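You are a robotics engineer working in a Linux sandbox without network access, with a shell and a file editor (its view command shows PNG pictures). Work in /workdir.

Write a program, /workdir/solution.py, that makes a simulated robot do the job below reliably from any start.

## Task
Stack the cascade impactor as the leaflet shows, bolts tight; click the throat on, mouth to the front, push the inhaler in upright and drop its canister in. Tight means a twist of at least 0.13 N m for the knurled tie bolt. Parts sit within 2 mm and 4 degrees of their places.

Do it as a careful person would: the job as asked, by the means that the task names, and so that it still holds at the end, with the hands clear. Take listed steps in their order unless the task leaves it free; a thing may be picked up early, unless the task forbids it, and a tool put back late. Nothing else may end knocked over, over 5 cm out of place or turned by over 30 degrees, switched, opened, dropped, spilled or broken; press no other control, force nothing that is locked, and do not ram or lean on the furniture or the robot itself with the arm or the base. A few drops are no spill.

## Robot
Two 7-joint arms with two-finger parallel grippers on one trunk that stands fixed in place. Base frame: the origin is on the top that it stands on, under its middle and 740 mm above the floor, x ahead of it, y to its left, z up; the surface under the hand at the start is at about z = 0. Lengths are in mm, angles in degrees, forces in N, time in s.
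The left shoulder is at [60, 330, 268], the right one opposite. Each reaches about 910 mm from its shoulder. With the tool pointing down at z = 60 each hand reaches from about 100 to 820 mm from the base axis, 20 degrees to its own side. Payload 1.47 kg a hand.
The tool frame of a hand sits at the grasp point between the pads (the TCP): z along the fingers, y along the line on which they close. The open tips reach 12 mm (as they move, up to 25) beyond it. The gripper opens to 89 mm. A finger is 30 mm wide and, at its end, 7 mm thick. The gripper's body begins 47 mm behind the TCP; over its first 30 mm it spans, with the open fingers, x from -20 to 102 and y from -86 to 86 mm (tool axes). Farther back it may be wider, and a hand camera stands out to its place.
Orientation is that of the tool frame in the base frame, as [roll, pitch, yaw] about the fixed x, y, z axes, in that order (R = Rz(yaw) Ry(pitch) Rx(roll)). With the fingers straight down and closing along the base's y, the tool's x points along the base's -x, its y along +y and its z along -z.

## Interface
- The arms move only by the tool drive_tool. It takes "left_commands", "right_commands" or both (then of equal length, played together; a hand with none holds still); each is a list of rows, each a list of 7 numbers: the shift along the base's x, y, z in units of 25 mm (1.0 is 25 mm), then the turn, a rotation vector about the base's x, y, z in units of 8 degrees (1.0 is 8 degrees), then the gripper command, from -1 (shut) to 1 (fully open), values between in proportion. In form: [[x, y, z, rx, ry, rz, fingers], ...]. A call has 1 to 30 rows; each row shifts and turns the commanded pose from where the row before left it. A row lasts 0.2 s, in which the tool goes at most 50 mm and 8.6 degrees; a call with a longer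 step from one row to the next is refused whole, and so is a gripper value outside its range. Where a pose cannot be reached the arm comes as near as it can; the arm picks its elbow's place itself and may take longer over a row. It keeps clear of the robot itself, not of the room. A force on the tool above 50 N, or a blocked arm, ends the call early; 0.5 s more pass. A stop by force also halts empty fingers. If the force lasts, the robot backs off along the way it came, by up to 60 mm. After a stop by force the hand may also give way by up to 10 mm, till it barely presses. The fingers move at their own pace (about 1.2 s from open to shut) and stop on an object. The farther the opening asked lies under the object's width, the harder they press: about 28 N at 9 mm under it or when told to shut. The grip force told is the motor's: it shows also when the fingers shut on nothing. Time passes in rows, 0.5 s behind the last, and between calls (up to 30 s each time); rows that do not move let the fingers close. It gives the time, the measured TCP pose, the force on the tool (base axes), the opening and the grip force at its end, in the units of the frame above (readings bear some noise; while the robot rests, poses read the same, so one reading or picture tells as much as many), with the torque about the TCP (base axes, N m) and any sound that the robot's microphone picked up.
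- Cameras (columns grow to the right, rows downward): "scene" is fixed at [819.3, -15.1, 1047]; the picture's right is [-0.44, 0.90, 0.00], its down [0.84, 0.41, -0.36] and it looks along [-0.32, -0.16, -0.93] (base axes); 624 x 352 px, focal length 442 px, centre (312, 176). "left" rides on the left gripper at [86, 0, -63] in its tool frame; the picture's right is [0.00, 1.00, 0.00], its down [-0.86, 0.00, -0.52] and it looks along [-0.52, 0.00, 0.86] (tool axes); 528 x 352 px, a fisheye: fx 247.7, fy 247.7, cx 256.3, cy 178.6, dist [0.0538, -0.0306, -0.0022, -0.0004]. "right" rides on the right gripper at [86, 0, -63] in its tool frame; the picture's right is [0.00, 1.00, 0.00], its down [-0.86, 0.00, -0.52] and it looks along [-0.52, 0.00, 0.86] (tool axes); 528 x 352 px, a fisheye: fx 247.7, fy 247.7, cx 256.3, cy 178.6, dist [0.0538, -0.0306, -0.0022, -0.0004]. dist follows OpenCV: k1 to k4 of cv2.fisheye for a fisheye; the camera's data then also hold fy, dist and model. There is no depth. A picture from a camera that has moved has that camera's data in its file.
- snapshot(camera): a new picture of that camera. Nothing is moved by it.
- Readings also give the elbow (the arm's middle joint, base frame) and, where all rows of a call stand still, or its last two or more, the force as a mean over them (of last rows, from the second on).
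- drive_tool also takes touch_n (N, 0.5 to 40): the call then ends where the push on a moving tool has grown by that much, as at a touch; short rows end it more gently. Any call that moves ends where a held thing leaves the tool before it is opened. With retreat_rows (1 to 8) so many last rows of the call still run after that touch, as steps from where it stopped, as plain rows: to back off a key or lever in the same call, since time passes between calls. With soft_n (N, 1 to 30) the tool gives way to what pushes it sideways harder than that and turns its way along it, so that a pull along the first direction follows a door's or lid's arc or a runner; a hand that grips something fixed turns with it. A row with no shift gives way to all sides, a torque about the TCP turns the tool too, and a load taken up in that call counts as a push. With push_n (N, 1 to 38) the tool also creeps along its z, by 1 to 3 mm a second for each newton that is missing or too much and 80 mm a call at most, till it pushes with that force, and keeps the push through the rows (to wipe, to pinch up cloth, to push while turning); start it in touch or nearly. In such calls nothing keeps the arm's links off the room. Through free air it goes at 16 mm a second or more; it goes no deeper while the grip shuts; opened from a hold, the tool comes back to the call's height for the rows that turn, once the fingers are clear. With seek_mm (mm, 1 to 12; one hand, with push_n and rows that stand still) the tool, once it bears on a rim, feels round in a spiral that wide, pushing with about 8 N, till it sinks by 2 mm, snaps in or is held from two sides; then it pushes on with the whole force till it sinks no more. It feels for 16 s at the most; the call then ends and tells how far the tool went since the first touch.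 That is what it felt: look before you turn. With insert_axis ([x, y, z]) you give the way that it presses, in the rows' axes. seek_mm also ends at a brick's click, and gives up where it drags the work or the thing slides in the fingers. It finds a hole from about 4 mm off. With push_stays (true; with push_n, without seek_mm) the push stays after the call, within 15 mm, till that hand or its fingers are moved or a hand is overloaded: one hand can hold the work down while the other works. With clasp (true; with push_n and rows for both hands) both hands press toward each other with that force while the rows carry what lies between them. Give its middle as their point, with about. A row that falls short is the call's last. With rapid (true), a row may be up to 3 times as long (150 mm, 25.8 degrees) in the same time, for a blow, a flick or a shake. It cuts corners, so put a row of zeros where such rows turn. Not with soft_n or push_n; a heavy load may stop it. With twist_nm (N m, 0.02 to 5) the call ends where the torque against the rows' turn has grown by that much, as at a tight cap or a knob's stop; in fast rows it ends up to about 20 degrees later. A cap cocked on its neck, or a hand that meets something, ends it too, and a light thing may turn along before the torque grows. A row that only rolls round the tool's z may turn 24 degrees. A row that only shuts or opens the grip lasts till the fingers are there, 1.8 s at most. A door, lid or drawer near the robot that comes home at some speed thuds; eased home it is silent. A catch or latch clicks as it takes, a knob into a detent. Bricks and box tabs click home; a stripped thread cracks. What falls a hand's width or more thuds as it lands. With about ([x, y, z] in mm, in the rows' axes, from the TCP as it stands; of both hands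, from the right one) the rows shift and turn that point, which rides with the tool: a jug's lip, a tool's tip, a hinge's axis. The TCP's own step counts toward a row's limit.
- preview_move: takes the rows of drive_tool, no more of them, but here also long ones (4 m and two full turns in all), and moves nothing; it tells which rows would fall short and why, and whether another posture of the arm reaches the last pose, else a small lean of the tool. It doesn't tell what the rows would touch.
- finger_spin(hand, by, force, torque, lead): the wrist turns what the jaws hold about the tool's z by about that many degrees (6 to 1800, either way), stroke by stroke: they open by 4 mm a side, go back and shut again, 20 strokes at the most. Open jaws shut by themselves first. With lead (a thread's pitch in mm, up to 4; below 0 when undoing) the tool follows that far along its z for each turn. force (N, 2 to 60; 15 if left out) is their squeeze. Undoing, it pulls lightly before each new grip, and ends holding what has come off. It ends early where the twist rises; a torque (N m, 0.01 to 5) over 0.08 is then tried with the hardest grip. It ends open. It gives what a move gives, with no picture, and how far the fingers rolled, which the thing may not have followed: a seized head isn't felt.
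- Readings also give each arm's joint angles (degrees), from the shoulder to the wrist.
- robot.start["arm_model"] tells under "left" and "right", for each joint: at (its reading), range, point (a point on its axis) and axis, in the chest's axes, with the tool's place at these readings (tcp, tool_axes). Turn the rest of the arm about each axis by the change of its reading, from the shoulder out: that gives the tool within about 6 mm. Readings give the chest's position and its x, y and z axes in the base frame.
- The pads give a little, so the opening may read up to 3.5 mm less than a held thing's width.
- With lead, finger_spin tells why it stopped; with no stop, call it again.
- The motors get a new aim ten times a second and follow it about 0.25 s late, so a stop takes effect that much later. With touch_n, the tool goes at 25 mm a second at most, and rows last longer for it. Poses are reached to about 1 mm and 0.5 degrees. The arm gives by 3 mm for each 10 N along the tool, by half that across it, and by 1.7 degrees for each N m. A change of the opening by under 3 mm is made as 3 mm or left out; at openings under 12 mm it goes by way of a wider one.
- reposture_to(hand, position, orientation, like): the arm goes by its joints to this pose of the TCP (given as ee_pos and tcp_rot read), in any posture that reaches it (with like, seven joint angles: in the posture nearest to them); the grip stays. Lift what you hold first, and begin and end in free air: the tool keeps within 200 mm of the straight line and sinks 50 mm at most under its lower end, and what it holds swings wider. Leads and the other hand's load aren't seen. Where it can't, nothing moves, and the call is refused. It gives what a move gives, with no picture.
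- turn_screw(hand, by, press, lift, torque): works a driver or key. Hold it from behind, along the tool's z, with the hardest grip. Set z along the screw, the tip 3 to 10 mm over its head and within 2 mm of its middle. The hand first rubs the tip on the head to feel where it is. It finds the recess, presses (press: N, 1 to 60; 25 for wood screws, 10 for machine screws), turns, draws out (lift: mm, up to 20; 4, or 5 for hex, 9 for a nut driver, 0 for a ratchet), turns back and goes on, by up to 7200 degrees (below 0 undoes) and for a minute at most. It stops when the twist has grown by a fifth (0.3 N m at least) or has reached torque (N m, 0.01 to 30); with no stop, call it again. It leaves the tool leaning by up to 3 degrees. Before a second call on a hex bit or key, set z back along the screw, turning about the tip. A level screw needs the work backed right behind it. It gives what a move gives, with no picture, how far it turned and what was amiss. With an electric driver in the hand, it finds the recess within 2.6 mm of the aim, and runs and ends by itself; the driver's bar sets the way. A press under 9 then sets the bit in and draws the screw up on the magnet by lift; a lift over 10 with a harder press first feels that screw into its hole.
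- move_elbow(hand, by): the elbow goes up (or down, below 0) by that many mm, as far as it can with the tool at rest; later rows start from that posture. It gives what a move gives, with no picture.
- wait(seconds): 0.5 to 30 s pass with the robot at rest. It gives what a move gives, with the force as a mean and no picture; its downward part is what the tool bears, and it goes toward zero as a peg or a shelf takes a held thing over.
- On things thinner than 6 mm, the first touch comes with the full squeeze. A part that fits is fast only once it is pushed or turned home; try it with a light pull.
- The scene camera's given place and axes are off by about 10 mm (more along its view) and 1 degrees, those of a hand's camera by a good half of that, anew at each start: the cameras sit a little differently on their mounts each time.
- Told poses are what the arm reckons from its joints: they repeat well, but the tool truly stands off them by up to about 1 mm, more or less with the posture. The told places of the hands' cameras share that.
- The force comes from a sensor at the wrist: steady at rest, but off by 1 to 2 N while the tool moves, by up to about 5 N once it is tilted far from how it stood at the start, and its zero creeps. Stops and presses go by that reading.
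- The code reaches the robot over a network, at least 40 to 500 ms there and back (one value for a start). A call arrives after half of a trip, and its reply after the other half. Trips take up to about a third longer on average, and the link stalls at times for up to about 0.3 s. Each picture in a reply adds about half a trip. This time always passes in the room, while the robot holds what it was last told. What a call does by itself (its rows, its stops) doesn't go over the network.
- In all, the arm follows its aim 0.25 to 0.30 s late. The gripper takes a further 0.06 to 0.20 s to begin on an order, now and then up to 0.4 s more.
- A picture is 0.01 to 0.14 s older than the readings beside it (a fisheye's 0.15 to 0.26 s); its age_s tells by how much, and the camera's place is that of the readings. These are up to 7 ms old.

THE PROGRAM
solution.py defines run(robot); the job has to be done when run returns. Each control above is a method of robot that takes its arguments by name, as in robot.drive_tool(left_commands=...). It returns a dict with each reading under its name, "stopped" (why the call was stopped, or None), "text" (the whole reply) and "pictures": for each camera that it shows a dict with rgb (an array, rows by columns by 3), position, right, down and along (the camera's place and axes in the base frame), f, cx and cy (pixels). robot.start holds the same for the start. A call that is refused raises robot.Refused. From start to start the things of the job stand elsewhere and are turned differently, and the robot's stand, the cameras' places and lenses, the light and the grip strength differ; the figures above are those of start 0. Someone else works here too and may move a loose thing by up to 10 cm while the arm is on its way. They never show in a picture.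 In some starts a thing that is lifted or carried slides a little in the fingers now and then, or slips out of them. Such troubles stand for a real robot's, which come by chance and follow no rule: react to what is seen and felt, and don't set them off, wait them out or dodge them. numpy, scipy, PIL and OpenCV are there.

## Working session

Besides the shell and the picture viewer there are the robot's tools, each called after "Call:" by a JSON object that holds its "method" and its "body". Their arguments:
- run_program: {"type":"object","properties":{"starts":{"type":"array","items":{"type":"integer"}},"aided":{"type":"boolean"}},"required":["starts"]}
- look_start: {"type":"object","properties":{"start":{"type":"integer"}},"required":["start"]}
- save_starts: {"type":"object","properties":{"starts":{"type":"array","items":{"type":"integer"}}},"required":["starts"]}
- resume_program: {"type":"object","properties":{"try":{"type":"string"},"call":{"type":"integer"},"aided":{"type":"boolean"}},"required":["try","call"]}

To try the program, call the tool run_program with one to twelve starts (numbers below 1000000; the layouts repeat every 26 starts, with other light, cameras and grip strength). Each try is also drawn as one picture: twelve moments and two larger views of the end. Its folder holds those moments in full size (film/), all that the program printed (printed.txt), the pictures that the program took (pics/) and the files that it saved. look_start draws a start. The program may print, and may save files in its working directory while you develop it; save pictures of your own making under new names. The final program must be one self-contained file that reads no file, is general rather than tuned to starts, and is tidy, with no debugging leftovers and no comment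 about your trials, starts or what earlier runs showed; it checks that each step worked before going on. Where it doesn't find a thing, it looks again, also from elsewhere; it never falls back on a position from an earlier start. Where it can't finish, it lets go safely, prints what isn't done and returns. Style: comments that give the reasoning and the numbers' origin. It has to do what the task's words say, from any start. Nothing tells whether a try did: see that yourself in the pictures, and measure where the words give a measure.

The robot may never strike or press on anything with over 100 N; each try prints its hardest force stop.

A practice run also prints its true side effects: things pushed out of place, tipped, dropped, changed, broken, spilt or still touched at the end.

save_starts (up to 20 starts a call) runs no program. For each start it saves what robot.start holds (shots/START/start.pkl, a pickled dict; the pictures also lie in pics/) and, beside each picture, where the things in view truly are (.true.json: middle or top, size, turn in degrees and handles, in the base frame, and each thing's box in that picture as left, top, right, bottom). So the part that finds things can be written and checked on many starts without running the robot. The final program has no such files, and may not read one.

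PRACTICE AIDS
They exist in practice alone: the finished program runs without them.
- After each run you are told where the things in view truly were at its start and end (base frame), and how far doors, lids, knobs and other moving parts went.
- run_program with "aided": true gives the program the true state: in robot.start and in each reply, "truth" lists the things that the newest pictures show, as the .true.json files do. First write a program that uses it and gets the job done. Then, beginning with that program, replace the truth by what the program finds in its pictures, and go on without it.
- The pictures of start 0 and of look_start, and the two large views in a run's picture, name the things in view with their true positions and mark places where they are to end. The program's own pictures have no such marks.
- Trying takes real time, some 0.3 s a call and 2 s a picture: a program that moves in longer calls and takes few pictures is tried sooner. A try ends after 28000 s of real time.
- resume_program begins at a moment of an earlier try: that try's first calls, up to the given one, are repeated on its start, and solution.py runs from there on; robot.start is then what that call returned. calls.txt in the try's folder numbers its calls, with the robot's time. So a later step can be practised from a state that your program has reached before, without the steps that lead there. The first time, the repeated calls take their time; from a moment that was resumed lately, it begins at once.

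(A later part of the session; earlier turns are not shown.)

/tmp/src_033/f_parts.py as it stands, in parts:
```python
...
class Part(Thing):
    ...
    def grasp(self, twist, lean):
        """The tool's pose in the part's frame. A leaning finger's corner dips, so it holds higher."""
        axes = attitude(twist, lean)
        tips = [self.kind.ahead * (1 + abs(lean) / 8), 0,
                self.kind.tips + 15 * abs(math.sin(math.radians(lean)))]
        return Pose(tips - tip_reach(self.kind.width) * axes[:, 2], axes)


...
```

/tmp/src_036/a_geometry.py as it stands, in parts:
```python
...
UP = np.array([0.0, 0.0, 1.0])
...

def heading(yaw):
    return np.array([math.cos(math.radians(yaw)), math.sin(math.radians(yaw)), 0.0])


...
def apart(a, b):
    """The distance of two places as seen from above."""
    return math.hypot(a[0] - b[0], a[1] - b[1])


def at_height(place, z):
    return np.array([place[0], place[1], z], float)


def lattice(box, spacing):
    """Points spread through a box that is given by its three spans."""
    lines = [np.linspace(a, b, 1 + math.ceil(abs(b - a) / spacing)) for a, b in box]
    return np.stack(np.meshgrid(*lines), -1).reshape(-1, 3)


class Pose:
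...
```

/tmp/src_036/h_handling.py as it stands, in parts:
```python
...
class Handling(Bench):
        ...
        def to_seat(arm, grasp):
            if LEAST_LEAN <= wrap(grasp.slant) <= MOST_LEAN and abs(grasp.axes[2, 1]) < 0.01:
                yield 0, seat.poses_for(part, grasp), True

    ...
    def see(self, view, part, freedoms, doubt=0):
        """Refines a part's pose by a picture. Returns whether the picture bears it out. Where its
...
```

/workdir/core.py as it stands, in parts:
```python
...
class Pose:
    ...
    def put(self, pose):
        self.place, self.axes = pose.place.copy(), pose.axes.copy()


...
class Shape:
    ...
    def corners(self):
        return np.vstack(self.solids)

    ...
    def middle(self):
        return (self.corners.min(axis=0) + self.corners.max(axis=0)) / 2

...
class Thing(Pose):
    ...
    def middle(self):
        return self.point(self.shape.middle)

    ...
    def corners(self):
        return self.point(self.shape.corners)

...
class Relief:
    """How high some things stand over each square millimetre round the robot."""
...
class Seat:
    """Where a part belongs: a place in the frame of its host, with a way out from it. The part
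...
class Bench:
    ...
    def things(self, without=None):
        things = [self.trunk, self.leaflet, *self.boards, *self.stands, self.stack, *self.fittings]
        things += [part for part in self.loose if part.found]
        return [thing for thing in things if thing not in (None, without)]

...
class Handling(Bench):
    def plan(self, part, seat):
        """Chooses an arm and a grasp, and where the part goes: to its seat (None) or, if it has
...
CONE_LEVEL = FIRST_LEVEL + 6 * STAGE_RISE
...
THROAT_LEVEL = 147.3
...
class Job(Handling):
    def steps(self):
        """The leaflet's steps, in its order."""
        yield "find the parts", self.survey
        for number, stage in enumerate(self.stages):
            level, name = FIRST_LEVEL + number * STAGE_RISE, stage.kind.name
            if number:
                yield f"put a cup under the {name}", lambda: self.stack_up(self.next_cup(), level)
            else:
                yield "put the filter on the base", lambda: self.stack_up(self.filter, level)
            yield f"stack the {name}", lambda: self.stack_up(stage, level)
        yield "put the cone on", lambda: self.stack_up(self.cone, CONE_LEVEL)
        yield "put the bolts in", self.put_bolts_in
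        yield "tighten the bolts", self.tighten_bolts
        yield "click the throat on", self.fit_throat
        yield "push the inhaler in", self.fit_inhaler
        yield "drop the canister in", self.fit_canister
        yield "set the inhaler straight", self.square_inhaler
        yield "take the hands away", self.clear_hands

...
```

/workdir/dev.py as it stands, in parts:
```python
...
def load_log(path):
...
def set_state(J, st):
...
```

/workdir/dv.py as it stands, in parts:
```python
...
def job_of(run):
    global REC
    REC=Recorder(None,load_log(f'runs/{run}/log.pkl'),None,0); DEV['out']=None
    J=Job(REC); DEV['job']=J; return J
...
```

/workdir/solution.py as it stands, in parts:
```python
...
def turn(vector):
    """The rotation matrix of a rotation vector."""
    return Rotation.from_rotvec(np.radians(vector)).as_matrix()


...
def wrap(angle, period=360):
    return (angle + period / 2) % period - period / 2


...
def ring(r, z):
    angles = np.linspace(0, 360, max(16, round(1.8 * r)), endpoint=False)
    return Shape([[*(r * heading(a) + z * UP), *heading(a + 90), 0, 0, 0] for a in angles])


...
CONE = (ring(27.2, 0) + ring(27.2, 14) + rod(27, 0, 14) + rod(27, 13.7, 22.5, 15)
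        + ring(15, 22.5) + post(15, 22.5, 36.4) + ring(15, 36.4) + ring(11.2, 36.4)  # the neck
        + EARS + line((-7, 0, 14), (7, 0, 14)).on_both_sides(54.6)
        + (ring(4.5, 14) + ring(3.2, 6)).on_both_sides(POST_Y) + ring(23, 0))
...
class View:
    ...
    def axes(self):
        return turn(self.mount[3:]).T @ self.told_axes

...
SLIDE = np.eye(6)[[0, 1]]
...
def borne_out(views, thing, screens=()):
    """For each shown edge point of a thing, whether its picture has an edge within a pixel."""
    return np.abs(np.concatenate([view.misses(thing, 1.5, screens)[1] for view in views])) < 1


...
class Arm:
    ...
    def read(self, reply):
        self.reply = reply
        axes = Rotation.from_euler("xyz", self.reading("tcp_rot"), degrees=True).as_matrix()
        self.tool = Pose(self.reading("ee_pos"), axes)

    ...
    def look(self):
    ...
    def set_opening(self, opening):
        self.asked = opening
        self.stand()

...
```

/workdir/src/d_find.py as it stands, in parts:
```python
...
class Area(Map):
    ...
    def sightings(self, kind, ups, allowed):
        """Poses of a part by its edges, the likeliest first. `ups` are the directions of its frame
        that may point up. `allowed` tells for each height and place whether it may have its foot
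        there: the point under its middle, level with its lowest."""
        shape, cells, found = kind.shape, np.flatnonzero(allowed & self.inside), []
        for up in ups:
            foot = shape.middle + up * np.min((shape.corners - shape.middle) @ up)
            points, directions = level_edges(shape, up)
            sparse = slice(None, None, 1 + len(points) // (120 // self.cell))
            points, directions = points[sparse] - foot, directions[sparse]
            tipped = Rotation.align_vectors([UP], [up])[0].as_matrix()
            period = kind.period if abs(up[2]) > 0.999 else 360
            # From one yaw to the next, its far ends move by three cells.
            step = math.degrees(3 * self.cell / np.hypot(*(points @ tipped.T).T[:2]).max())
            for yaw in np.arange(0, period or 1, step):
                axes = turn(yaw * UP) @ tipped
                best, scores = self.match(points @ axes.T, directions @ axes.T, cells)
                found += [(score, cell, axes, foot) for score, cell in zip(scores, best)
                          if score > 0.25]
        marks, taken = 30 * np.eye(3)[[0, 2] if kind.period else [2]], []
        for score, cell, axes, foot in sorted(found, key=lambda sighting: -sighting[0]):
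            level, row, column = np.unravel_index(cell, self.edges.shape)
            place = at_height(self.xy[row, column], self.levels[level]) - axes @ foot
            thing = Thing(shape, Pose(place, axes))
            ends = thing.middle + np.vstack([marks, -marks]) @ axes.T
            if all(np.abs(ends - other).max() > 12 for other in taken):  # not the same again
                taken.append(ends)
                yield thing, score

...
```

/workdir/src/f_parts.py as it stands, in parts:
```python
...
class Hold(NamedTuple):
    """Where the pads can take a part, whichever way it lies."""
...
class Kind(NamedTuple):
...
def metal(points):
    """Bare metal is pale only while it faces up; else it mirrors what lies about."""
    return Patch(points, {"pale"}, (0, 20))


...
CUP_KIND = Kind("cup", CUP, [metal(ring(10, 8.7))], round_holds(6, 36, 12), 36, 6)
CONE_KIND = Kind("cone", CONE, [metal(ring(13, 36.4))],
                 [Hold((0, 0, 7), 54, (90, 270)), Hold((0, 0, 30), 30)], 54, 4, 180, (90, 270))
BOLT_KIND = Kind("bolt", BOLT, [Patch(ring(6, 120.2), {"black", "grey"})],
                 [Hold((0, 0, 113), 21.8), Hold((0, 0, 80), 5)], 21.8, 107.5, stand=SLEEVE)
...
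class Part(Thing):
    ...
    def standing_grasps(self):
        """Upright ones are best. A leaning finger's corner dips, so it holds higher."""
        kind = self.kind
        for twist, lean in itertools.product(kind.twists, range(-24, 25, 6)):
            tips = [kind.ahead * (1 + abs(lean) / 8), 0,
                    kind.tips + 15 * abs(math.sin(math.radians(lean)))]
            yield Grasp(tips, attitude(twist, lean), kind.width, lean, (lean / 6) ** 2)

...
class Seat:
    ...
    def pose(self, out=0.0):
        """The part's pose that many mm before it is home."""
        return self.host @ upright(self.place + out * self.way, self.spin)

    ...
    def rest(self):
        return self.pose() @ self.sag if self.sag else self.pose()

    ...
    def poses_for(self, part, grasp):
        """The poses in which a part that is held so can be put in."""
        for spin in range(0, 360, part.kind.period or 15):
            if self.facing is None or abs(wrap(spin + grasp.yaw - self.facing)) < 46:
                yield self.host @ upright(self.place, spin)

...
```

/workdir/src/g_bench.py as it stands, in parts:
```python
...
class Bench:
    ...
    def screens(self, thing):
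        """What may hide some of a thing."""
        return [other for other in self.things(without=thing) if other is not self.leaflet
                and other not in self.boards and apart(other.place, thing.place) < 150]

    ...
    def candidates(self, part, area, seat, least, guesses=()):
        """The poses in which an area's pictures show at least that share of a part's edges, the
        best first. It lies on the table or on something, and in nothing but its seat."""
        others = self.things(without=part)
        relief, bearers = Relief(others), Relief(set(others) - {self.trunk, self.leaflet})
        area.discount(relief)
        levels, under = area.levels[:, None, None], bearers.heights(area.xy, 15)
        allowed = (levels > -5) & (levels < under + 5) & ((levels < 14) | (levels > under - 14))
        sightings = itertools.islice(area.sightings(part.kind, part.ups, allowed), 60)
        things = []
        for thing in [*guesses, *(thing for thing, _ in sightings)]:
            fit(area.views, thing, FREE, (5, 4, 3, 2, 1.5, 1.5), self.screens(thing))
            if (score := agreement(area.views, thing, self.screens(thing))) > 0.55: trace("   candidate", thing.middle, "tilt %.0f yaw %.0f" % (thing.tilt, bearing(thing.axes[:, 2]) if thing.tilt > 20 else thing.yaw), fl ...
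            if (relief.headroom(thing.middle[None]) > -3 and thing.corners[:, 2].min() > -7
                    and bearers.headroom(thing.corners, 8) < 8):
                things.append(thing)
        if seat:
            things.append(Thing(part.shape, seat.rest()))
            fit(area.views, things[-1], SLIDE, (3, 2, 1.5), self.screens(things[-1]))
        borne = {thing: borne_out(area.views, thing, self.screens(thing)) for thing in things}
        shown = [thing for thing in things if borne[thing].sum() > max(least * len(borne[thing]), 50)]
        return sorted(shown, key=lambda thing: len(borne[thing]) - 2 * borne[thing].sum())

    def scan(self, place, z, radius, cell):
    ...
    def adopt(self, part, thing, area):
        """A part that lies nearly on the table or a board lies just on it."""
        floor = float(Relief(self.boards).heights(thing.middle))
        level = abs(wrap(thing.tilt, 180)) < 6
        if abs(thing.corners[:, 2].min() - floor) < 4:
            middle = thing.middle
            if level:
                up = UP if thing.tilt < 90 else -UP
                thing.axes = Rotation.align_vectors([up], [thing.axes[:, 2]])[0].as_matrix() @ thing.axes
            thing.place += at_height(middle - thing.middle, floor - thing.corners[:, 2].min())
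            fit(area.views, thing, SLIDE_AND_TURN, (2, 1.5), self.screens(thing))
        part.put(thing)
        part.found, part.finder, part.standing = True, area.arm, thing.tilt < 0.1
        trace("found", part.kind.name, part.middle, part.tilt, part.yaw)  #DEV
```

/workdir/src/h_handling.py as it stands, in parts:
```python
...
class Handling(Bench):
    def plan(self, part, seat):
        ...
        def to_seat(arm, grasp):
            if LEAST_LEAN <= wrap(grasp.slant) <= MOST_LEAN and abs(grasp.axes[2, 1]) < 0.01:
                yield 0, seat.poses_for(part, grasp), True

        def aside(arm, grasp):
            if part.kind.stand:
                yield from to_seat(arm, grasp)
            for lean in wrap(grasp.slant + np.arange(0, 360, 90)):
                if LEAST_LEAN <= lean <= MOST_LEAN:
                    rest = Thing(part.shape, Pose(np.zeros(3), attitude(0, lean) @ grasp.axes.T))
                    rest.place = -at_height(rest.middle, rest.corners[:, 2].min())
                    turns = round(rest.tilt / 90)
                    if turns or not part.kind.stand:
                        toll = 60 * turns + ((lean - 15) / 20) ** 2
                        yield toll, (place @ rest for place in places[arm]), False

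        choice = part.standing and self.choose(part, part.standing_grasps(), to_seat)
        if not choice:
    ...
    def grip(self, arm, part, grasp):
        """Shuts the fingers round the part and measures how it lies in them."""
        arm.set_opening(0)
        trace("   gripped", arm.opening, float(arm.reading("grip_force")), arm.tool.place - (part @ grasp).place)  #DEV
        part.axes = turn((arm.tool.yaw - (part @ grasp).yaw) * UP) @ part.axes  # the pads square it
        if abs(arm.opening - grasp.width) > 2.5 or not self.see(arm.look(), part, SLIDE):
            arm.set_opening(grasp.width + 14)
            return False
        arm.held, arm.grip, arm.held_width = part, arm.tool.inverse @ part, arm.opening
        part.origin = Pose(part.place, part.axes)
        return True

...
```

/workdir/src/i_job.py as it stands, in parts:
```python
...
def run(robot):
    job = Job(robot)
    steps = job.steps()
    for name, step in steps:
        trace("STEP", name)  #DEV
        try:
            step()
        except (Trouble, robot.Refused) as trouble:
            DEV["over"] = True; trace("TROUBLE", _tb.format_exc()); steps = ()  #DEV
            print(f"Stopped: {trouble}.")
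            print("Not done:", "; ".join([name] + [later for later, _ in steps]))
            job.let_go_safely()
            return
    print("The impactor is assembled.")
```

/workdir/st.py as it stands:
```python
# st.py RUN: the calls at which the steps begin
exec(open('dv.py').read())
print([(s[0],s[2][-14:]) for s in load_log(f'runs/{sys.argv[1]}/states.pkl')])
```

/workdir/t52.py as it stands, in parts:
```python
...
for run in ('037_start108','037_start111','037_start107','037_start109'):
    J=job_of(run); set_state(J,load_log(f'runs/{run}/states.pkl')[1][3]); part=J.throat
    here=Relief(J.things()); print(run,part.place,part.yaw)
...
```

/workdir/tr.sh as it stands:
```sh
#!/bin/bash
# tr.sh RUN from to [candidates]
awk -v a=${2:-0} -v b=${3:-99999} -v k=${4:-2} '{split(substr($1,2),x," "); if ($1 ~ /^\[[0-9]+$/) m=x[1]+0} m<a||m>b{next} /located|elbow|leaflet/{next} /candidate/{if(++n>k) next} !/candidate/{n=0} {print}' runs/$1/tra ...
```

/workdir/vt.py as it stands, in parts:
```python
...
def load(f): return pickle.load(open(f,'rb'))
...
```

```bash
cd /workdir; cp -r src /tmp/src_037; python3 - <<'EOF'
import re
def sub(f, a, b):
    s=open(f).read(); assert s.count(a)==1, (f, a, s.count(a)); open(f,'w').write(s.replace(a,b))
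H='src/h_handling.py'; F='src/f_parts.py'; G='src/g_bench.py'; J='src/i_job.py'; D='src/d_find.py'
sub(H,'''                yield 0, seat.poses_for(part, grasp), True

        def aside(arm, grasp):
            if part.kind.stand:
                yield from to_seat(arm, grasp)
''','''                yield (wrap(grasp.slant) / 12) ** 2, seat.poses_for(part, grasp), True

        def aside(arm, grasp):
            if part.kind.stand:  # it cannot stand by itself
                yield from to_seat(arm, grasp)
''')
sub(H,'''                    turns = round(rest.tilt / 90)
                    if turns or not part.kind.stand:
                        toll = 60 * turns + ((lean - 15) / 20) ** 2
                        yield toll, (place @ rest for place in places[arm]), False
''','''                    turns = round(rest.tilt / 90)
                    toll = 60 * turns + 90 * (turns >= round(part.tilt / 90))
                    toll += 30 * bool(part.kind.stand) + ((lean - 15) / 20) ** 2
                    if turns or part.kind is not BOLT_KIND:  # a throat only tips onto its mouth
                        yield toll, (place @ rest for place in places[arm]), False
''')
sub(F,'kind.width, lean, (lean / 6) ** 2)','kind.width, lean, (lean / 7) ** 2)')
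sub(F,'''CONE_KIND = Kind("cone", CONE, [metal(ring(13, 36.4))],
                 [Hold((0, 0, 7), 54, (90, 270)), Hold((0, 0, 30), 30)], 54, 4, 180, (90, 270))
''','''# Tipped over onto its neck and shoulder, it can be taken only across a corner of an ear.
EAR_HOLDS = [Hold((0, y, 10), 22.3, (90, 270), turn([0, tip, 0]))
             for y in (-44, 44) for tip in (-43, 43)]
CONE_KIND = Kind("cone", CONE, [metal(ring(13, 36.4))],
                 [Hold((0, 0, 7), 54, (90, 270)), Hold((0, 0, 30), 30), *EAR_HOLDS],
                 54, 4, 180, (90, 270))
''')
sub(H,'''        if abs(arm.opening - grasp.width) > 2.5 or not self.see(arm.look(), part, SLIDE):
            arm.set_opening(grasp.width + 14)
            return False
''','''        # Of a fallen part the fingers may hide most; then the width must do.
        fits = abs(arm.opening - grasp.width) < 2.5
        if not (fits and (self.see(arm.look(), part, SLIDE) or not part.standing)):
            arm.set_opening(grasp.width + 14)
            return False
''')
sub(J,'''        except (Trouble, robot.Refused) as trouble:
''','''        except Exception as trouble:  # whatever it is, no hand is to be left holding something
''')
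EOF
./build.sh final; awk 'length>100{print FILENAME":"FNR": "length": "$0}' solution.py
```

```text
solution.py:1164: 102:         heights = np.minimum(np.maximum.accumulate(needed), np.maximum.accumulate(needed[::-1])[::-1])
solution.py:1291: 102:         shown = [thing for thing in things if borne[thing].sum() > max(least * len(borne[thing]), 50)]
solution.py:1302: 101:         spots = sorted(lattice(((300, 540), (-420, 420), (0, 0)), 280), key=lambda s: apart(s, last))
solution.py:1323: 105:                 thing.axes = Rotation.align_vectors([up], [thing.axes[:, 2]])[0].as_matrix() @ thing.axes
solution.py:1344: 101:     wants = np.maximum([(35 - spare) / 10, (280 - span) / 20, (35 - bend) / 5, (roll / 110) ** 2], 0)
solution.py:1400: 101:         disc = np.array([r * heading(a) for r in np.arange(0, radius, 6) for a in range(0, 360, 10)])
```

```bash
cd /workdir; python3 - <<'EOF'
import json,glob
names=set()
for s in range(26):
    for c in ('scene',):
        try:
            T=json.load(open(f'shots/{s}/pics/000_{c}.true.json'))['things']
        except Exception as e:
            print(s,e); continue
        names|={t['name'] for t in T}
print(sorted(names))
EOF
ls runs | tail -30; nproc
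```

```text
['black filter cassette', 'blue impactor stage', 'collection cup', 'green impactor stage', 'impactor base', 'inlet cone', 'orange impactor stage', 'purple impactor stage', 'red impactor stage', 'test canister', 'test inhaler', 'yellow impactor stage']
026_start0
027_start0
028_start0
029_start0
030_start101
030_start102
030_start103
030_start104
031_start101
031_start102
031_start103
031_start105
032_start101
033_start101
034_start107
034_start108
034_start109
034_start111
035_start107
035_start108
035_start109
035_start111
036_start107
036_start108
036_start109
036_start111
037_start107
037_start108
037_start109
037_start111
2
```

```bash
cd /workdir; python3 - <<'EOF'
def sub(f, a, b):
    s=open(f).read(); assert s.count(a)==1, (f, a, s.count(a)); open(f,'w').write(s.replace(a,b))
H='src/h_handling.py'; F='src/f_parts.py'; G='src/g_bench.py'; J='src/i_job.py'; D='src/d_find.py'
sub(G,'''        heights = np.minimum(np.maximum.accumulate(needed), np.maximum.accumulate(needed[::-1])[::-1])
        way = [Pose(at_height(pose.place, z), pose.axes) for pose, z in zip(way, heights)]
''','''        rising, sinking = np.maximum.accumulate(needed), np.maximum.accumulate(needed[::-1])[::-1]
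        heights = np.minimum(rising, sinking)  # one hump, with no dips in it
        way = [Pose(at_height(pose.place, z), pose.axes) for pose, z in zip(way, heights)]
''')
sub(G,'''        borne = {thing: borne_out(area.views, thing, self.screens(thing)) for thing in things}
        shown = [thing for thing in things if borne[thing].sum() > max(least * len(borne[thing]), 50)]
        return sorted(shown, key=lambda thing: len(borne[thing]) - 2 * borne[thing].sum())
''','''        leads = {}  # by how many points the edges that show outnumber those that don't
        for thing in things:
            borne = borne_out(area.views, thing, self.screens(thing))
            if borne.sum() > max(least * len(borne), 50):
                leads[thing] = 2 * borne.sum() - len(borne)
        return sorted(leads, key=leads.get, reverse=True)
''')
sub(G,'''        spots = sorted(lattice(((300, 540), (-420, 420), (0, 0)), 280), key=lambda s: apart(s, last))
''','''        spots = lattice(((300, 540), (-420, 420), (0, 0)), 280)
        spots = sorted(spots, key=lambda spot: apart(spot, last))
''')
sub(G,'''                up = UP if thing.tilt < 90 else -UP
                thing.axes = Rotation.align_vectors([up], [thing.axes[:, 2]])[0].as_matrix() @ thing.axes
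''','''                thing.axes = tipping(thing.axes[:, 2], UP if thing.tilt < 90 else -UP) @ thing.axes
''')
sub(D,'''            tipped = Rotation.align_vectors([UP], [up])[0].as_matrix()
''','''            tipped = tipping(up, UP)
''')
sub('src/a_geometry.py','''def heading(yaw):
''','''def tipping(before, after):
    """The rotation matrix that takes one direction to another by the shortest way."""
    return Rotation.align_vectors([after], [before])[0].as_matrix()


def heading(yaw):
''')
sub(H,'''    wants = np.maximum([(35 - spare) / 10, (280 - span) / 20, (35 - bend) / 5, (roll / 110) ** 2], 0)
''','''    wants = np.clip([(35 - spare) / 10, (280 - span) / 20, (35 - bend) / 5, (roll / 110) ** 2],
                    0, None)
''')
sub(H,'''        disc = np.array([r * heading(a) for r in np.arange(0, radius, 6) for a in range(0, 360, 10)])
''','''        disc = np.vstack([ring(r, 0).edges[:, :3] for r in np.arange(0, radius, 6)])
''')
EOF
./build.sh final; awk 'length>100{print FILENAME":"FNR": "length": "$0}' solution.py; ./build.sh; sed -n 60,120p dv.py; cat t51.py | head -40
```

```text
                P,off,pull=v.misses(t,reach,screens(v)); ok=np.isfinite(off); P,off,pull=P[ok],off[ok],pull[ok]
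                if not len(P): continue
                R=np.zeros((len(P),N))
                R[:,nq+6*k:nq+6*k+len(fr)]=np.hstack([pull,np.radians(np.cross(P-t.place,pull))])@fr.T
                for j in range(nq):
                    Q=t.point(alt[j].seen_from(t.own(v.eye))[0])
                    i=np.linalg.norm(P[:,None]-Q[None],axis=2).argmin(1); D=(Q[i]-P); D[np.linalg.norm(D,axis=1)>0.1]=0
                    R[:,j]=np.sum(D*pull,1)/0.02
                rows.append(R); want.append(off)
        R=np.vstack(rows); w=np.concatenate(want); x=np.zeros(N); reg=0.1*np.eye(N)
        for j in fixed: reg[j,j]=1e5
        for _ in range(10):
            W=R.T/(1+((w-R@x)/(0.25*reach))**2); x=np.linalg.solve(W@R+reg,W@w)
        q+=x[:nq]
        for k,((views,_,fr),t) in enumerate(zip(groups,T)):
            m=x[nq+6*k:nq+6*k+len(fr)]@fr; t.place=t.place+m[:3]; t.axes=turn(m[3:])@t.axes
    print(q, np.median(abs(w)).round(2))
    for (views,p,_),t in zip(groups,T):
        t.shape=make(q); print([v.n for v in views],p.own(t.place),round(t.yaw-p.yaw,1),np.array([agreement([v],t,screens(v)) for v in views]))
    return q,T
def survey_group(r,name,fr):
    L=looks(r); v=[v for v in L.values() if v.step!='find the parts'][0]; p=v.pose[name]
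    return ([w for w in L.values() if w.step=='find the parts' and apart(w.tool.place,p.place)<160 and w.tool.place[2]>200],p,fr)
def job_of(run):
    global REC
    REC=Recorder(None,load_log(f'runs/{run}/log.pkl'),None,0); DEV['out']=None
    J=Job(REC); DEV['job']=J; return J
def fingers(q):
    x0,x1,y0,y1,z=q
    return sum((line((x1-1,s*y0,z),(x0+1,s*y0,z),2)+line((x1,s*(y0+.5),z),(x1,s*(y1-.5),z),1)+line((x0,s*y0,z-2),(x0,s*y0,z-30),2)+line((x1,s*y1,z-2),(x1,s*y1,z-10),2) for s in (-1,1)),rod(0.1,0,0.1))
exec(open('dv.py').read())
G=[];ims=[]
for run in ('031_start101','029_start0','036_start108','036_start111','035_start108','031_start105','031_start103'):
    for n,v in looks(run).items():
        p=v.pose['throat']
        if not p.place.any() or v.step=='find the parts': continue
        e=p.own(v.eye)-[36,0,36]
        if length(e)<220 and e[0]>0.25*length(e) and v.shows(p.point([[36,0,36]])).all() and p.tilt<1:
            print(run,n,v.step,e); G.append(([v],p,SLIDE_AND_TURN))
G=G[:8]
def make(q): return cuboid(-14.9, 17.3, 15, 17, 52.2, 1.7)+ cuboid(17.3, 36.1, 16.2, 21.9, 49.8, 3.8)+window(36.1,*q)
q,T=fit_sizes(make,[11,28,43.8],G,reaches=(3,2,2,1.5,1.5))
for (vs,_,_),t in zip(G,T): ims.append(draw(vs[0],[t],4,crop=(t.point([30,0,36]),400,400)))
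cv2.imwrite('v/a.png',vt.grid(ims,4))
```

```bash
cd /workdir; python3 st.py 031_start101 | tail -12; cat > t53.py <<'EOF'
exec(open('dv.py').read())
run='031_start101'
S=load_log(f'runs/{run}/states.pkl')
def lay(part,axes,xy):
    part.put(Pose(np.zeros(3),axes)); part.place=at_height(np.array([*xy,0])-part.middle,-part.corners[:,2].min()); part.standing=part.tilt<0.1; part.found=True
for step,name,poses in (("click the throat on",'throat',[turn([90,0,0]),turn([-90,0,0]),turn([0,-90,0]),turn([0,90,0]),turn([0,180,0]),turn([0,33,0])]),
                  ("put the cone on",'cone',[turn([0,137,0]),turn([0,180,0]),turn([150,0,0])])):
    for axes in poses:
      for yaw in (20,140):
        J=job_of(run); set_state(J,[s for s in S if s[2]==step][0][3]); part=getattr(J,name)
        xy=0.5*(part.place+J.stack.place)[:2]+[-90,0]
        lay(part,turn(yaw*UP)@axes,xy); print(name,'tilt %.0f yaw %d'%(part.tilt,yaw),xy, Relief(J.things(without=part)).heights(part.middle,30))
        seat=Seat(J.cone,(THROAT_LEVEL - CONE_LEVEL) * UP, 26, 20) if name=='throat' else Seat(J.stack,CONE_LEVEL*UP,22,8)
        for k in range(4):
            try: arm,grasp,aside=J.plan(part,seat)
            except Trouble as e: print('  ',e); break
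            if not aside: break
            part.put(aside); part.standing=part.tilt<0.1
            if name=='throat' and part.standing: lay(part,part.axes@turn([0,33,0]),part.middle[:2])
EOF
timeout 550 python3 t53.py 2>&1 | cut -c1-170
```

```text
[(0, 'find the parts'), (27, 'er on the base'), (51, 'e purple stage'), (76, 'the blue stage'), (97, 'the blue stage'), (119, 'he green stage'), (140, 'he green stage'), (160, 'e yellow stage'), (179, 'e yellow stage'), (200, 'e orange stage'), (223, 'e orange stage'), (248, ' the red stage'), (294, ' the red stage'), (318, 'ut the cone on'), (340, 't the bolts in'), (394, 'hten the bolts'), (844, ' the throat on'), (870, 'the inhaler in'), (890, 'he canister in'), (912, 'the hands away')]
throat tilt 90 yaw 20 [390.44  45.06] 8.0
[0 0] plan throat left toll 16 take 25 goal 25 total 52 lean -30 60 roll -28 -51 51 [549.49 -83.26 147.3 ] tilt 90 0
throat tilt 90 yaw 140 [390.44  45.06] 8.0
[0 0] plan throat left toll 15 take 28 goal 6 total 35 lean 60 -30 roll -92 129 51 [549.49 -83.26 147.3 ] tilt 90 0
throat tilt 90 yaw 20 [390.44  45.06] 8.0
[0 0] plan throat right toll 17 take 36 goal 3 total 40 lean 70 -20 roll -121 -114 51 [549.49 -83.26 147.3 ] tilt 90 0
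throat tilt 90 yaw 140 [390.44  45.06] 8.0
[0 0] plan throat left toll 15 take 24 goal 35 total 62 lean -30 60 roll -88 111 51 [410.82 -74.7   -4.  ] tilt 90 0
[0 0] plan throat left toll 3 take 12 goal 3 total 15 lean -13 20 roll 19 41 30 [549.49 -83.26 147.3 ] tilt 33 0
throat tilt 90 yaw 20 [390.44  45.06] 8.0
[0 0] plan throat left toll 7 take 32 goal 35 total 70 lean -30 60 roll -117 109 30 [425.3  -70.82  -4.  ] tilt 90 0
[0 0] plan throat left toll 3 take 12 goal 3 total 15 lean -13 20 roll -72 41 30 [549.49 -83.26 147.3 ] tilt 33 0
throat tilt 90 yaw 140 [390.44  45.06] 8.0
[0 0] plan throat left toll 11 take 36 goal 35 total 74 lean -30 60 roll 1 110 30 [425.3  -70.82  -4.  ] tilt 90 0
[0 0] plan throat left toll 3 take 12 goal 3 total 15 lean -13 20 roll -72 41 30 [549.49 -83.26 147.3 ] tilt 33 0
throat tilt 90 yaw 20 [390.44  45.06] 8.0
[0 0] plan throat left toll 6 take 19 goal 6 total 27 lean 60 -30 roll -121 -139 30 [549.49 -83.26 147.3 ] tilt 90 0
throat tilt 90 yaw 140 [390.44  45.06] 8.0
[0 0] plan throat right toll 9 take 27 goal 3 total 32 lean 70 -20 roll -91 153 30 [549.49 -83.26 147.3 ] tilt 90 0
throat tilt 180 yaw 20 [390.44  45.06] 8.0
[0 0] plan throat left toll 11 take 21 goal 98 total 121 lean -20 70 roll 60 113 30 [ 375.95 -104.34   36.1 ] tilt 180 90
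[0 0] plan throat left toll 5 take 17 goal 6 total 25 lean 60 -30 roll -71 -139 30 [549.49 -83.26 147.3 ] tilt 90 0
throat tilt 180 yaw 140 [390.44  45.06] 8.0
[0 0] plan throat left toll 12 take 21 goal 98 total 122 lean -20 70 roll 1 108 30 [405.95 -74.34  14.9 ] tilt 180 90
[0 0] plan throat left toll 8 take 20 goal 38 total 57 lean 50 -40 roll -76 -68 30 [395.3  -70.82  -4.  ] tilt 90 0
[0 0] plan throat left toll 3 take 12 goal 3 total 15 lean -13 20 roll -69 41 30 [549.49 -83.26 147.3 ] tilt 33 0
throat tilt 33 yaw 20 [390.44  45.06] 8.0
[0 0] plan throat left toll 2 take 11 goal 3 total 14 lean -13 20 roll 61 41 30 [549.49 -83.26 147.3 ] tilt 33 0
throat tilt 33 yaw 140 [390.44  45.06] 8.0
[0 0] plan throat left toll 4 take 15 goal 6 total 22 lean 3 -30 roll 1 -139 30 [549.49 -83.26 147.3 ] tilt 33 0
cone tilt 137 yaw 20 [402.67  -2.84] 8.0
[0 0] plan cone left toll 21 take 30 goal 65 total 97 lean -30 60 roll -23 89 22.30 [ 354.68 -157.4    54.6 ] tilt 137 90
[0 0] plan cone left toll 11 take 23 goal 5 total 28 lean 60 -30 roll -50 -62 54 [ 360. -140.    0.] tilt 90 0
[0 0] plan cone left toll 0 take 2 goal 0 total 2 lean 0 0 roll -63 -53 54 [548.1  -83.66 128.  ] tilt 0 0
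cone tilt 137 yaw 140 [402.67  -2.84] 8.0
[0 0] plan cone left toll 19 take 28 goal 68 total 98 lean -20 70 roll 88 113 22.30 [394.09 -97.73  54.6 ] tilt 137 90
[0 0] plan cone left toll 19 take 22 goal 8 total 32 lean -20 70 roll 112 93 22.30 [ 366.21 -150.75   18.41] tilt 90 43
[0 0] plan cone left toll 16 take 26 goal 90 total 116 lean 10 10 roll -88 53 22.30 [ 360.   -127.59   18.41] tilt 43 43
[0 0] plan cone left toll 16 take 25 goal 90 total 115 lean 10 10 roll 53 -59 22.30 [ 370.75 -146.21   18.41] tilt 43 43
cone tilt 180 yaw 20 [402.67  -2.84] 8.0
[0 0] plan cone left toll 5 take 14 goal 65 total 82 lean -30 60 roll -26 111 54 [410.9  -95.76  54.6 ] tilt 180 90
[0 0] plan cone left toll 8 take 17 goal 8 total 28 lean -20 70 roll 108 112 54 [390. -80.   0.] tilt 90 0
[0 0] plan cone left toll 0 take 2 goal 0 total 2 lean -0 0 roll -69 -53 54 [548.1  -83.66 128.  ] tilt 0 0
cone tilt 180 yaw 140 [402.67  -2.84] 8.0
[0 0] plan cone left toll 5 take 14 goal 65 total 82 lean -30 60 roll -85 111 54 [410.9  -95.76  54.6 ] tilt 180 90
[0 0] plan cone left toll 8 take 17 goal 8 total 28 lean -20 70 roll 108 112 54 [390. -80.   0.] tilt 90 0
[0 0] plan cone left toll 0 take 2 goal 0 total 2 lean -0 0 roll -69 -53 54 [548.1  -83.66 128.  ] tilt 0 0
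cone tilt 150 yaw 20 [402.67  -2.84] 8.0
[0 0] plan cone left toll 3 take 12 goal 62 total 75 lean -20 40 roll -26 -67 54 [ 399.1  -124.24   54.6 ] tilt 150 90
[0 0] plan cone left toll 8 take 17 goal 8 total 28 lean -20 70 roll -65 89 54 [ 360. -140.    0.] tilt 90 0
[0 0] plan cone left toll 0 take 9 goal 0 total 9 lean 0 0 roll 87 -53 54 [548.1  -83.66 128.  ] tilt 0 0
cone tilt 150 yaw 140 [402.67  -2.84] 8.0
[0 0] plan cone left toll 3 take 12 goal 62 total 75 lean -20 40 roll 94 -67 54 [ 399.1  -124.24   54.6 ] tilt 150 90
[0 0] plan cone left toll 8 take 17 goal 8 total 28 lean -20 70 roll -65 89 54 [ 360. -140.    0.] tilt 90 0
[0 0] plan cone left toll 0 take 9 goal 0 total 9 lean 0 0 roll 87 -53 54 [548.1  -83.66 128.  ] tilt 0 0
```

Call:
{"method": "run_program", "body": {"starts": [102,103,105,111]}}

```text
start 102: the program ran to its end; ended at 1828 s after 1020 calls; force stops 0; side effects: none; picture: runs/038_start102/film.png
truly, at the start (base frame, mm): impactor base middle [492.0, -114.0, 26.0], turned 92.0 degrees; black filter cassette middle [630.0, 191.0, 14.0], turned 97.0 degrees; purple impactor stage middle [448.0, -431.0, 19.0], turned 96.0 degrees; collection cup middle [639.0, 123.0, 14.0], turned 97.0 degrees; blue impactor stage middle [534.0, -421.0, 19.0], turned 96.0 degrees; collection cup middle [647.0, 56.0, 14.0], turned 97.0 degrees; green impactor stage middle [439.0, -345.0, 19.0], turned 96.0 degrees; collection cup middle [603.0, -242.0, 14.0], turned 96.0 degrees; yellow impactor stage middle [516.0, -250.0, 19.0], turned 96.0 degrees; collection cup middle [612.0, -327.0, 14.0], turned 96.0 degrees; orange impactor stage middle [430.0, -259.0, 19.0], turned 96.0 degrees; collection cup middle [621.0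, -411.0, 14.0], turned 96.0 degrees; red impactor stage middle [525.0, -336.0, 19.0], turned 96.0 degrees; inlet cone middle [471.0, 69.0, 26.0], turned 97.0 degrees; test inhaler middle [570.0, 59.0, 36.0], turned 97.0 degrees; test canister middle [561.0, 156.0, 36.0], turned 97.0 degrees
truly, at the end (base frame, mm): impactor base middle [493.0, -115.0, 26.0], turned 92.0 degrees; purple impactor stage middle [505.0, -114.0, 31.0], turned 174.0 degrees; blue impactor stage middle [505.0, -114.0, 49.0], turned 172.0 degrees; green impactor stage middle [505.0, -113.0, 67.0], turned -125.0 degrees; yellow impactor stage middle [506.0, -113.0, 85.0], turned 111.0 degrees; orange impactor stage middle [505.0, -114.0, 103.0], turned 112.0 degrees; red impactor stage middle [504.0, -114.0, 121.0], turned 136.0 degrees; inlet cone middle [504.0, -114.0, 145.0], turned 93.0 degrees; test inhaler middle [548.0, -112.0, 198.0], turned 92.0 degrees; test canister middle [557.0, -111.0, 213.0], turned 113.0 degrees; knurled tie bolt middle [503.0, -71.0, 103.0], turned -10.0 degrees; knurled tie bolt middle [506.0, -157.0, 103.0], turned -74.0 degrees; throat middle [514.0, -113.0, 175.0], turned 93.0 degrees; impactor leaflet middle [239.0, -285.0, 133.0], turned 95.0 degrees; stage board middle [522.0, -336.0, 4.0], turned 96.0 degrees; inlet board middle [541.0, 141.0, 33.0], turned 97.0 degrees
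The cup is set down, to be taken anew.
The green stage has slipped out of the fingers.
The cup has slipped out of the fingers.
The red stage is set down, to be taken anew.
The red stage is set down, to be taken anew.
The bolts bear 0.19 and 0.17 N m.
The impactor is assembled.
calls 1020 real 2824 cpu 131

start 103: the program ran to its end; ended at 1545 s after 743 calls; force stops 0; side effects: none; picture: runs/038_start103/film.png
truly, at the start (base frame, mm): impactor base middle [509.0, -116.0, 26.0], turned 108.0 degrees; black filter cassette middle [633.0, 189.0, 14.0], turned 93.0 degrees; purple impactor stage middle [451.0, -432.0, 19.0], turned 90.0 degrees; collection cup middle [636.0, 121.0, 14.0], turned 93.0 degrees; blue impactor stage middle [538.0, -431.0, 19.0], turned 90.0 degrees; collection cup middle [640.0, 53.0, 14.0], turned 93.0 degrees; green impactor stage middle [451.0, -346.0, 19.0], turned 90.0 degrees; collection cup middle [625.0, -260.0, 14.0], turned 90.0 degrees; yellow impactor stage middle [538.0, -259.0, 19.0], turned 90.0 degrees; collection cup middle [625.0, -345.0, 14.0], turned 90.0 degrees; orange impactor stage middle [451.0, -260.0, 19.0], turned 90.0 degrees; collection cup middle [625.0, -430.0, 14.0], turned 90.0 degrees; red impactor stage middle [538.0, -345.0, 19.0], turned 90.0 degrees; inlet cone middle [465.0, 80.0, 26.0], turned 93.0 degrees; test inhaler middle [562.0, 62.0, 36.0], turned 93.0 degrees; test canister middle [561.0, 159.0, 36.0], turned 93.0 degrees
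truly, at the end (base frame, mm): impactor base middle [509.0, -116.0, 26.0], turned 107.0 degrees; purple impactor stage middle [520.0, -113.0, 31.0], turned -178.0 degrees; blue impactor stage middle [519.0, -114.0, 49.0], turned -178.0 degrees; green impactor stage middle [519.0, -114.0, 67.0], turned 122.0 degrees; yellow impactor stage middle [519.0, -114.0, 85.0], turned 108.0 degrees; orange impactor stage middle [519.0, -114.0, 103.0], turned 93.0 degrees; red impactor stage middle [519.0, -114.0, 121.0], turned 107.0 degrees; inlet cone middle [518.0, -113.0, 145.0], turned 107.0 degrees; test inhaler middle [560.0, -99.0, 199.0], turned 109.0 degrees; test canister middle [568.0, -96.0, 214.0], turned 125.0 degrees; knurled tie bolt middle [507.0, -72.0, 103.0], turned -37.0 degrees; knurled tie bolt middle [532.0, -154.0, 103.0], turned -14.0 degrees; throat middle [528.0, -110.0, 175.0], turned 108.0 degrees; impactor leaflet middle [241.0, -356.0, 133.0], turned 96.0 degrees; stage board middle [535.0, -345.0, 4.0], turned 90.0 degrees; inlet board middle [540.0, 146.0, 33.0], turned 93.0 degrees
The bolts bear 0.23 and 0.18 N m.
The throat has slipped out of the fingers.
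The impactor is assembled.
calls 743 real 2475 cpu 204

start 105: the program ran to its end; ended at 765 s after 393 calls; force stops 0; side effects: none; picture: runs/038_start105/film.png
truly, at the start (base frame, mm): impactor base middle [527.0, -91.0, 26.0], turned 103.0 degrees; black filter cassette middle [629.0, 181.0, 14.0], turned 85.0 degrees; purple impactor stage middle [432.0, -423.0, 19.0], turned 91.0 degrees; collection cup middle [623.0, 113.0, 14.0], turned 85.0 degrees; blue impactor stage middle [519.0, -421.0, 19.0], turned 91.0 degrees; collection cup middle [617.0, 45.0, 14.0], turned 85.0 degrees; green impactor stage middle [431.0, -337.0, 19.0], turned 91.0 degrees; collection cup middle [603.0, -248.0, 14.0], turned 91.0 degrees; yellow impactor stage middle [516.0, -249.0, 19.0], turned 91.0 degrees; collection cup middle [605.0, -333.0, 14.0], turned 91.0 degrees; orange impactor stage middle [429.0, -251.0, 19.0], turned 91.0 degrees; collection cup middle [606.0, -418.0, 14.0], turned 91.0 degrees; red impactor stage middle [518.0, -335.0, 19.0], turned 91.0 degrees; inlet cone middle [448.0, 96.0, 26.0], turned 85.0 degrees; test inhaler middle [542.0, 65.0, 36.0], turned 85.0 degrees; test canister middle [554.0, 161.0, 36.0], turned 85.0 degrees
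truly, at the end (base frame, mm): impactor base middle [527.0, -91.0, 26.0], turned 103.0 degrees; purple impactor stage middle [538.0, -88.0, 31.0], turned 177.0 degrees; collection cup middle [576.0, 2.0, 10.0], turned 10.0 degrees; blue impactor stage middle [537.0, -88.0, 49.0], turned 178.0 degrees; green impactor stage middle [538.0, -88.0, 67.0], turned 117.0 degrees; yellow impactor stage middle [538.0, -88.0, 85.0], turned 103.0 degrees; orange impactor stage middle [539.0, -88.0, 103.0], turned 103.0 degrees; red impactor stage middle [518.0, -335.0, 19.0], turned 91.0 degrees; inlet cone middle [448.0, 96.0, 26.0], turned 85.0 degrees; test inhaler middle [542.0, 65.0, 36.0], turned 85.0 degrees; test canister middle [554.0, 161.0, 36.0], turned 85.0 degrees; knurled tie bolt middle [445.0, 257.0, 68.0], turned 85.0 degrees; knurled tie bolt middle [504.0, 252.0, 68.0], turned 85.0 degrees; throat middle [450.0, 193.0, 36.0], turned 85.0 degrees; inlet board middle [531.0, 151.0, 33.0], turned 85.0 degrees; stage board middle [515.0, -335.0, 4.0], turned 91.0 degrees
The purple stage is set down, to be taken anew.
The cup has slipped out of the fingers.
Stopped: the cup is not in its place.
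Not done: put a cup under the red stage
calls 393 real 1160 cpu 101

start 111: the program ran to its end; ended at 1780 s after 887 calls; force stops 0; side effects: none; picture: runs/038_start111/film.png
truly, at the start (base frame, mm): impactor base middle [493.0, -105.0, 26.0], turned 102.0 degrees; black filter cassette middle [628.0, 191.0, 14.0], turned 93.0 degrees; purple impactor stage middle [427.0, -427.0, 19.0], turned 85.0 degrees; collection cup middle [632.0, 123.0, 14.0], turned 93.0 degrees; blue impactor stage middle [513.0, -435.0, 19.0], turned 85.0 degrees; collection cup middle [635.0, 56.0, 14.0], turned 93.0 degrees; green impactor stage middle [434.0, -342.0, 19.0], turned 85.0 degrees; collection cup middle [615.0, -272.0, 14.0], turned 85.0 degrees; yellow impactor stage middle [528.0, -264.0, 19.0], turned 85.0 degrees; collection cup middle [607.0, -357.0, 14.0], turned 85.0 degrees; orange impactor stage middle [442.0, -256.0, 19.0], turned 85.0 degrees; collection cup middle [600.0, -442.0, 14.0], turned 85.0 degrees; red impactor stage middle [521.0, -349.0, 19.0], turned 85.0 degrees; inlet cone middle [461.0, 82.0, 26.0], turned 93.0 degrees; test inhaler middle [558.0, 65.0, 36.0], turned 93.0 degrees; test canister middle [557.0, 162.0, 36.0], turned 93.0 degrees
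truly, at the end (base frame, mm): impactor base middle [507.0, -135.0, 26.0], turned 100.0 degrees; purple impactor stage middle [518.0, -133.0, 31.0], turned 170.0 degrees; blue impactor stage middle [518.0, -133.0, 49.0], turned 170.0 degrees; green impactor stage middle [518.0, -134.0, 67.0], turned 109.0 degrees; yellow impactor stage middle [518.0, -134.0, 85.0], turned 95.0 degrees; orange impactor stage middle [518.0, -133.0, 103.0], turned 95.0 degrees; red impactor stage middle [518.0, -133.0, 121.0], turned 106.0 degrees; inlet cone middle [517.0, -133.0, 145.0], turned 100.0 degrees; test inhaler middle [560.0, -124.0, 198.0], turned 103.0 degrees; test canister middle [570.0, -122.0, 213.0], turned -79.0 degrees; knurled tie bolt middle [510.0, -91.0, 103.0], turned -72.0 degrees; knurled tie bolt middle [525.0, -175.0, 103.0], turned 2.0 degrees; throat middle [527.0, -131.0, 175.0], turned 100.0 degrees; inlet board middle [561.0, 72.0, 33.0], turned 98.0 degrees; impactor leaflet middle [238.0, -369.0, 133.0], turned 88.0 degrees; stage board middle [518.0, -349.0, 4.0], turned 85.0 degrees
The cup is set down, to be taken anew.
The bolts bear 0.22 and 0.23 N m.
The throat has slipped out of the fingers.
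Stopped: the left arm does not reach [ 569. -124.  281.].
Not done: set the inhaler straight
calls 887 real 3085 cpu 766
```

```bash
cd /workdir; grep -n "STEP" runs/038_start105/trace.txt | tail -3; ./tr.sh 038_start105 255 400 3 | tail -90
```

```text
152:[223 417] STEP put a cup under the orange stage
164:[246 454] STEP stack the orange stage
178:[268 492] STEP put a cup under the red stage
[256 475]    gripped 53.30 27.20 [ 0.32 -0.17 -0.11]
[257 475]    see orange stage [-0.62 -0.35  0.  ] 0.00 0.88
[260 482]    see orange stage [-0.02 -0.02  0.  ] 0.00 0.93
[260 482]    stack [538.07 -87.86] 12.39 0.83
[265 489]    stop stopped in row 3 (right hand): touch None 53.30
[265 489]    felt [-0.02  0.33  0.43] [-0.2  0.2  0.3]
[268 492]    stack [538.05 -87.84] 12.14 0.84
[268 492]    see orange stage [0.18 0.43 0.  ] 0.00 0.86
[268 492]    seated [ 0.18  0.43 -0.  ]
[268 492] STEP put a cup under the red stage
[268 492] plan cup left toll 1 take 3 goal 0 total 3 lean -6 -6 roll 81 -37 36 [538.05 -87.84 110.  ] tilt 0 0
[273 504]    see cup [-0.18  0.2   0.  ] 0.00 0.96
[275 507]    see cup [-0.43  0.    0.  ] 0.00 0.99
[279 513]    gripped 36.00 28.10 [0.22 0.45 0.17]
[280 513]    see cup [-0.81  0.01  0.  ] 0.00 0.98
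[281 518]    stop stopped in row 16 (left hand): the held thing left the tool; the commanded pose is now the measured one None 0.00
[282 520] search cup [571.06  -4.71   0.  ]
[292 546]    candidate [575.61   2.54  12.34] tilt 167 yaw 93 0.95 12.34 -11.43
[292 546]    candidate [575.58   2.77  11.56] tilt 16 yaw 89 0.87 11.56 -13.09
[292 546]    candidate [575.6    2.51  12.29] tilt 167 yaw 94 0.94 12.29 -11.49
[301 582] found cup [575.9    2.69  10.58] 15.51 80.30
[301 582] plan cup left toll 6 take 16 goal 91 total 107 lean 15 0 roll 103 -78 36 [600. 220.   8.] tilt 16 0
[303 604]    see cup [ 0.    0.38 -0.01] 0.50 0.92
[305 606]    see cup [-0.22  0.06  0.06] -2.10 0.95
[308 611]    stop stopped in row 4 (left hand): touch None 50.40
[309 612] plan cup left toll 6 take 16 goal 91 total 107 lean 15 0 roll 102 -78 36 [600. 220.   8.] tilt 16 0
[311 618]    see cup [ 0.17  0.16 -0.05] 1.33 0.92
[313 622]    see cup [-0.06 -0.19  0.02] -0.95 0.96
[317 627]    stop stopped in row 4 (left hand): touch None 50.40
[318 628] plan cup left toll 6 take 16 goal 91 total 107 lean 15 0 roll 102 -78 36 [600. 220.   8.] tilt 16 0
[320 634]    see cup [ 0.26 -0.04 -0.07] 0.96 0.92
[322 636]    see cup [-0.37 -0.03  0.1 ] -1.95 0.93
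[324 640]    stop stopped in row 4 (left hand): touch None 50.40
[325 641] plan cup left toll 6 take 16 goal 91 total 107 lean 15 0 roll 101 -78 36 [600. 220.   8.] tilt 16 0
[328 650]    see cup [ 0.08 -0.29 -0.02] 1.65 0.91
[330 652]    see cup [ 0.12 -0.07 -0.03] -2.69 0.95
[332 656]    stop stopped in row 4 (left hand): touch None 50.40
[333 657] plan cup left toll 6 take 16 goal 91 total 107 lean 15 0 roll 100 -78 36 [600. 220.   8.] tilt 16 0
[335 663]    see cup [ 0.02  0.22 -0.01] 0.72 0.92
[337 665]    see cup [ 0.2  -0.04 -0.05] 0.14 0.97
[339 669]    stop stopped in row 4 (left hand): touch None 50.40
[340 670] plan cup left toll 6 take 16 goal 91 total 107 lean 15 0 roll 101 -78 36 [600. 220.   8.] tilt 16 0
[342 676]    see cup [-0.15  0.15  0.04] 1.82 0.92
[344 678]    see cup [-0.03 -0.06  0.01] -2.05 0.95
[346 682]    stop stopped in row 4 (left hand): touch None 50.40
[347 683] plan cup left toll 6 take 16 goal 91 total 107 lean 15 0 roll 101 -78 36 [600. 220.   8.] tilt 16 0
[349 688]    see cup [ 0.03  0.16 -0.01] 1.80 0.93
[351 691]    see cup [ 0.06  0.02 -0.02] -1.07 0.95
[355 696]    stop stopped in row 4 (left hand): touch None 50.40
[356 698] plan cup left toll 6 take 16 goal 91 total 107 lean 15 0 roll 101 -78 36 [600. 220.   8.] tilt 16 0
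[358 705]    see cup [ 0.07  0.12 -0.02] 1.81 0.93
[360 707]    see cup [-0.31 -0.22  0.09] -2.02 0.93
[363 712]    stop stopped in row 4 (left hand): touch None 50.40
[364 714] plan cup left toll 6 take 16 goal 91 total 107 lean 15 0 roll 101 -78 36 [600. 220.   8.] tilt 16 0
[366 721]    see cup [ 0.11 -0.05 -0.03] 0.97 0.93
[368 724]    see cup [-0.05  0.16  0.01] -1.64 0.96
[371 729]    stop stopped in row 4 (left hand): touch None 50.40
[372 730] plan cup left toll 6 take 16 goal 91 total 107 lean 15 0 roll 101 -78 36 [600. 220.   8.] tilt 16 0
[374 735]    see cup [-0.13  0.13  0.03] 2.37 0.89
[376 737]    see cup [-0.19 -0.3   0.06] -1.82 0.93
[380 743]    stop stopped in row 4 (left hand): touch None 50.40
[381 744] plan cup left toll 6 take 16 goal 91 total 107 lean 15 0 roll 101 -78 36 [600. 220.   8.] tilt 16 0
[383 751]    see cup [ 0.28 -0.03 -0.08] 1.87 0.95
[385 753]    see cup [ 0.08  0.04 -0.02] -2.24 0.92
[388 758]    stop stopped in row 3 (left hand): touch None 50.40
[389 759] TROUBLE Traceback (most recent call last):
  File "solution.py", line 1923, in run
    step()
    ~~~~^^
  File "solution.py", line 1686, in <lambda>
    yield f"put a cup under the {name}", lambda: self.stack_up(self.next_cup(), level)
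                                                 ~~~~~~~~~~~~~^^^^^^^^^^^^^^^^^^^^^^^^
  File "solution.py", line 1713, in stack_up
    self.install(part, Seat(self.stack, level * UP, max(22, 60 - level), 8), insert)
    ~~~~~~~~~~~~^^^^^^^^^^^^^^^^^^^^^^^^^^^^^^^^^^^^^^^^^^^^^^^^^^^^^^^^^^^^^^^^^^^^
  File "solution.py", line 1646, in install
    raise Trouble(f"the {part.kind.name} is not in its place")
<run_path>.Trouble: the cup is not in its place
```

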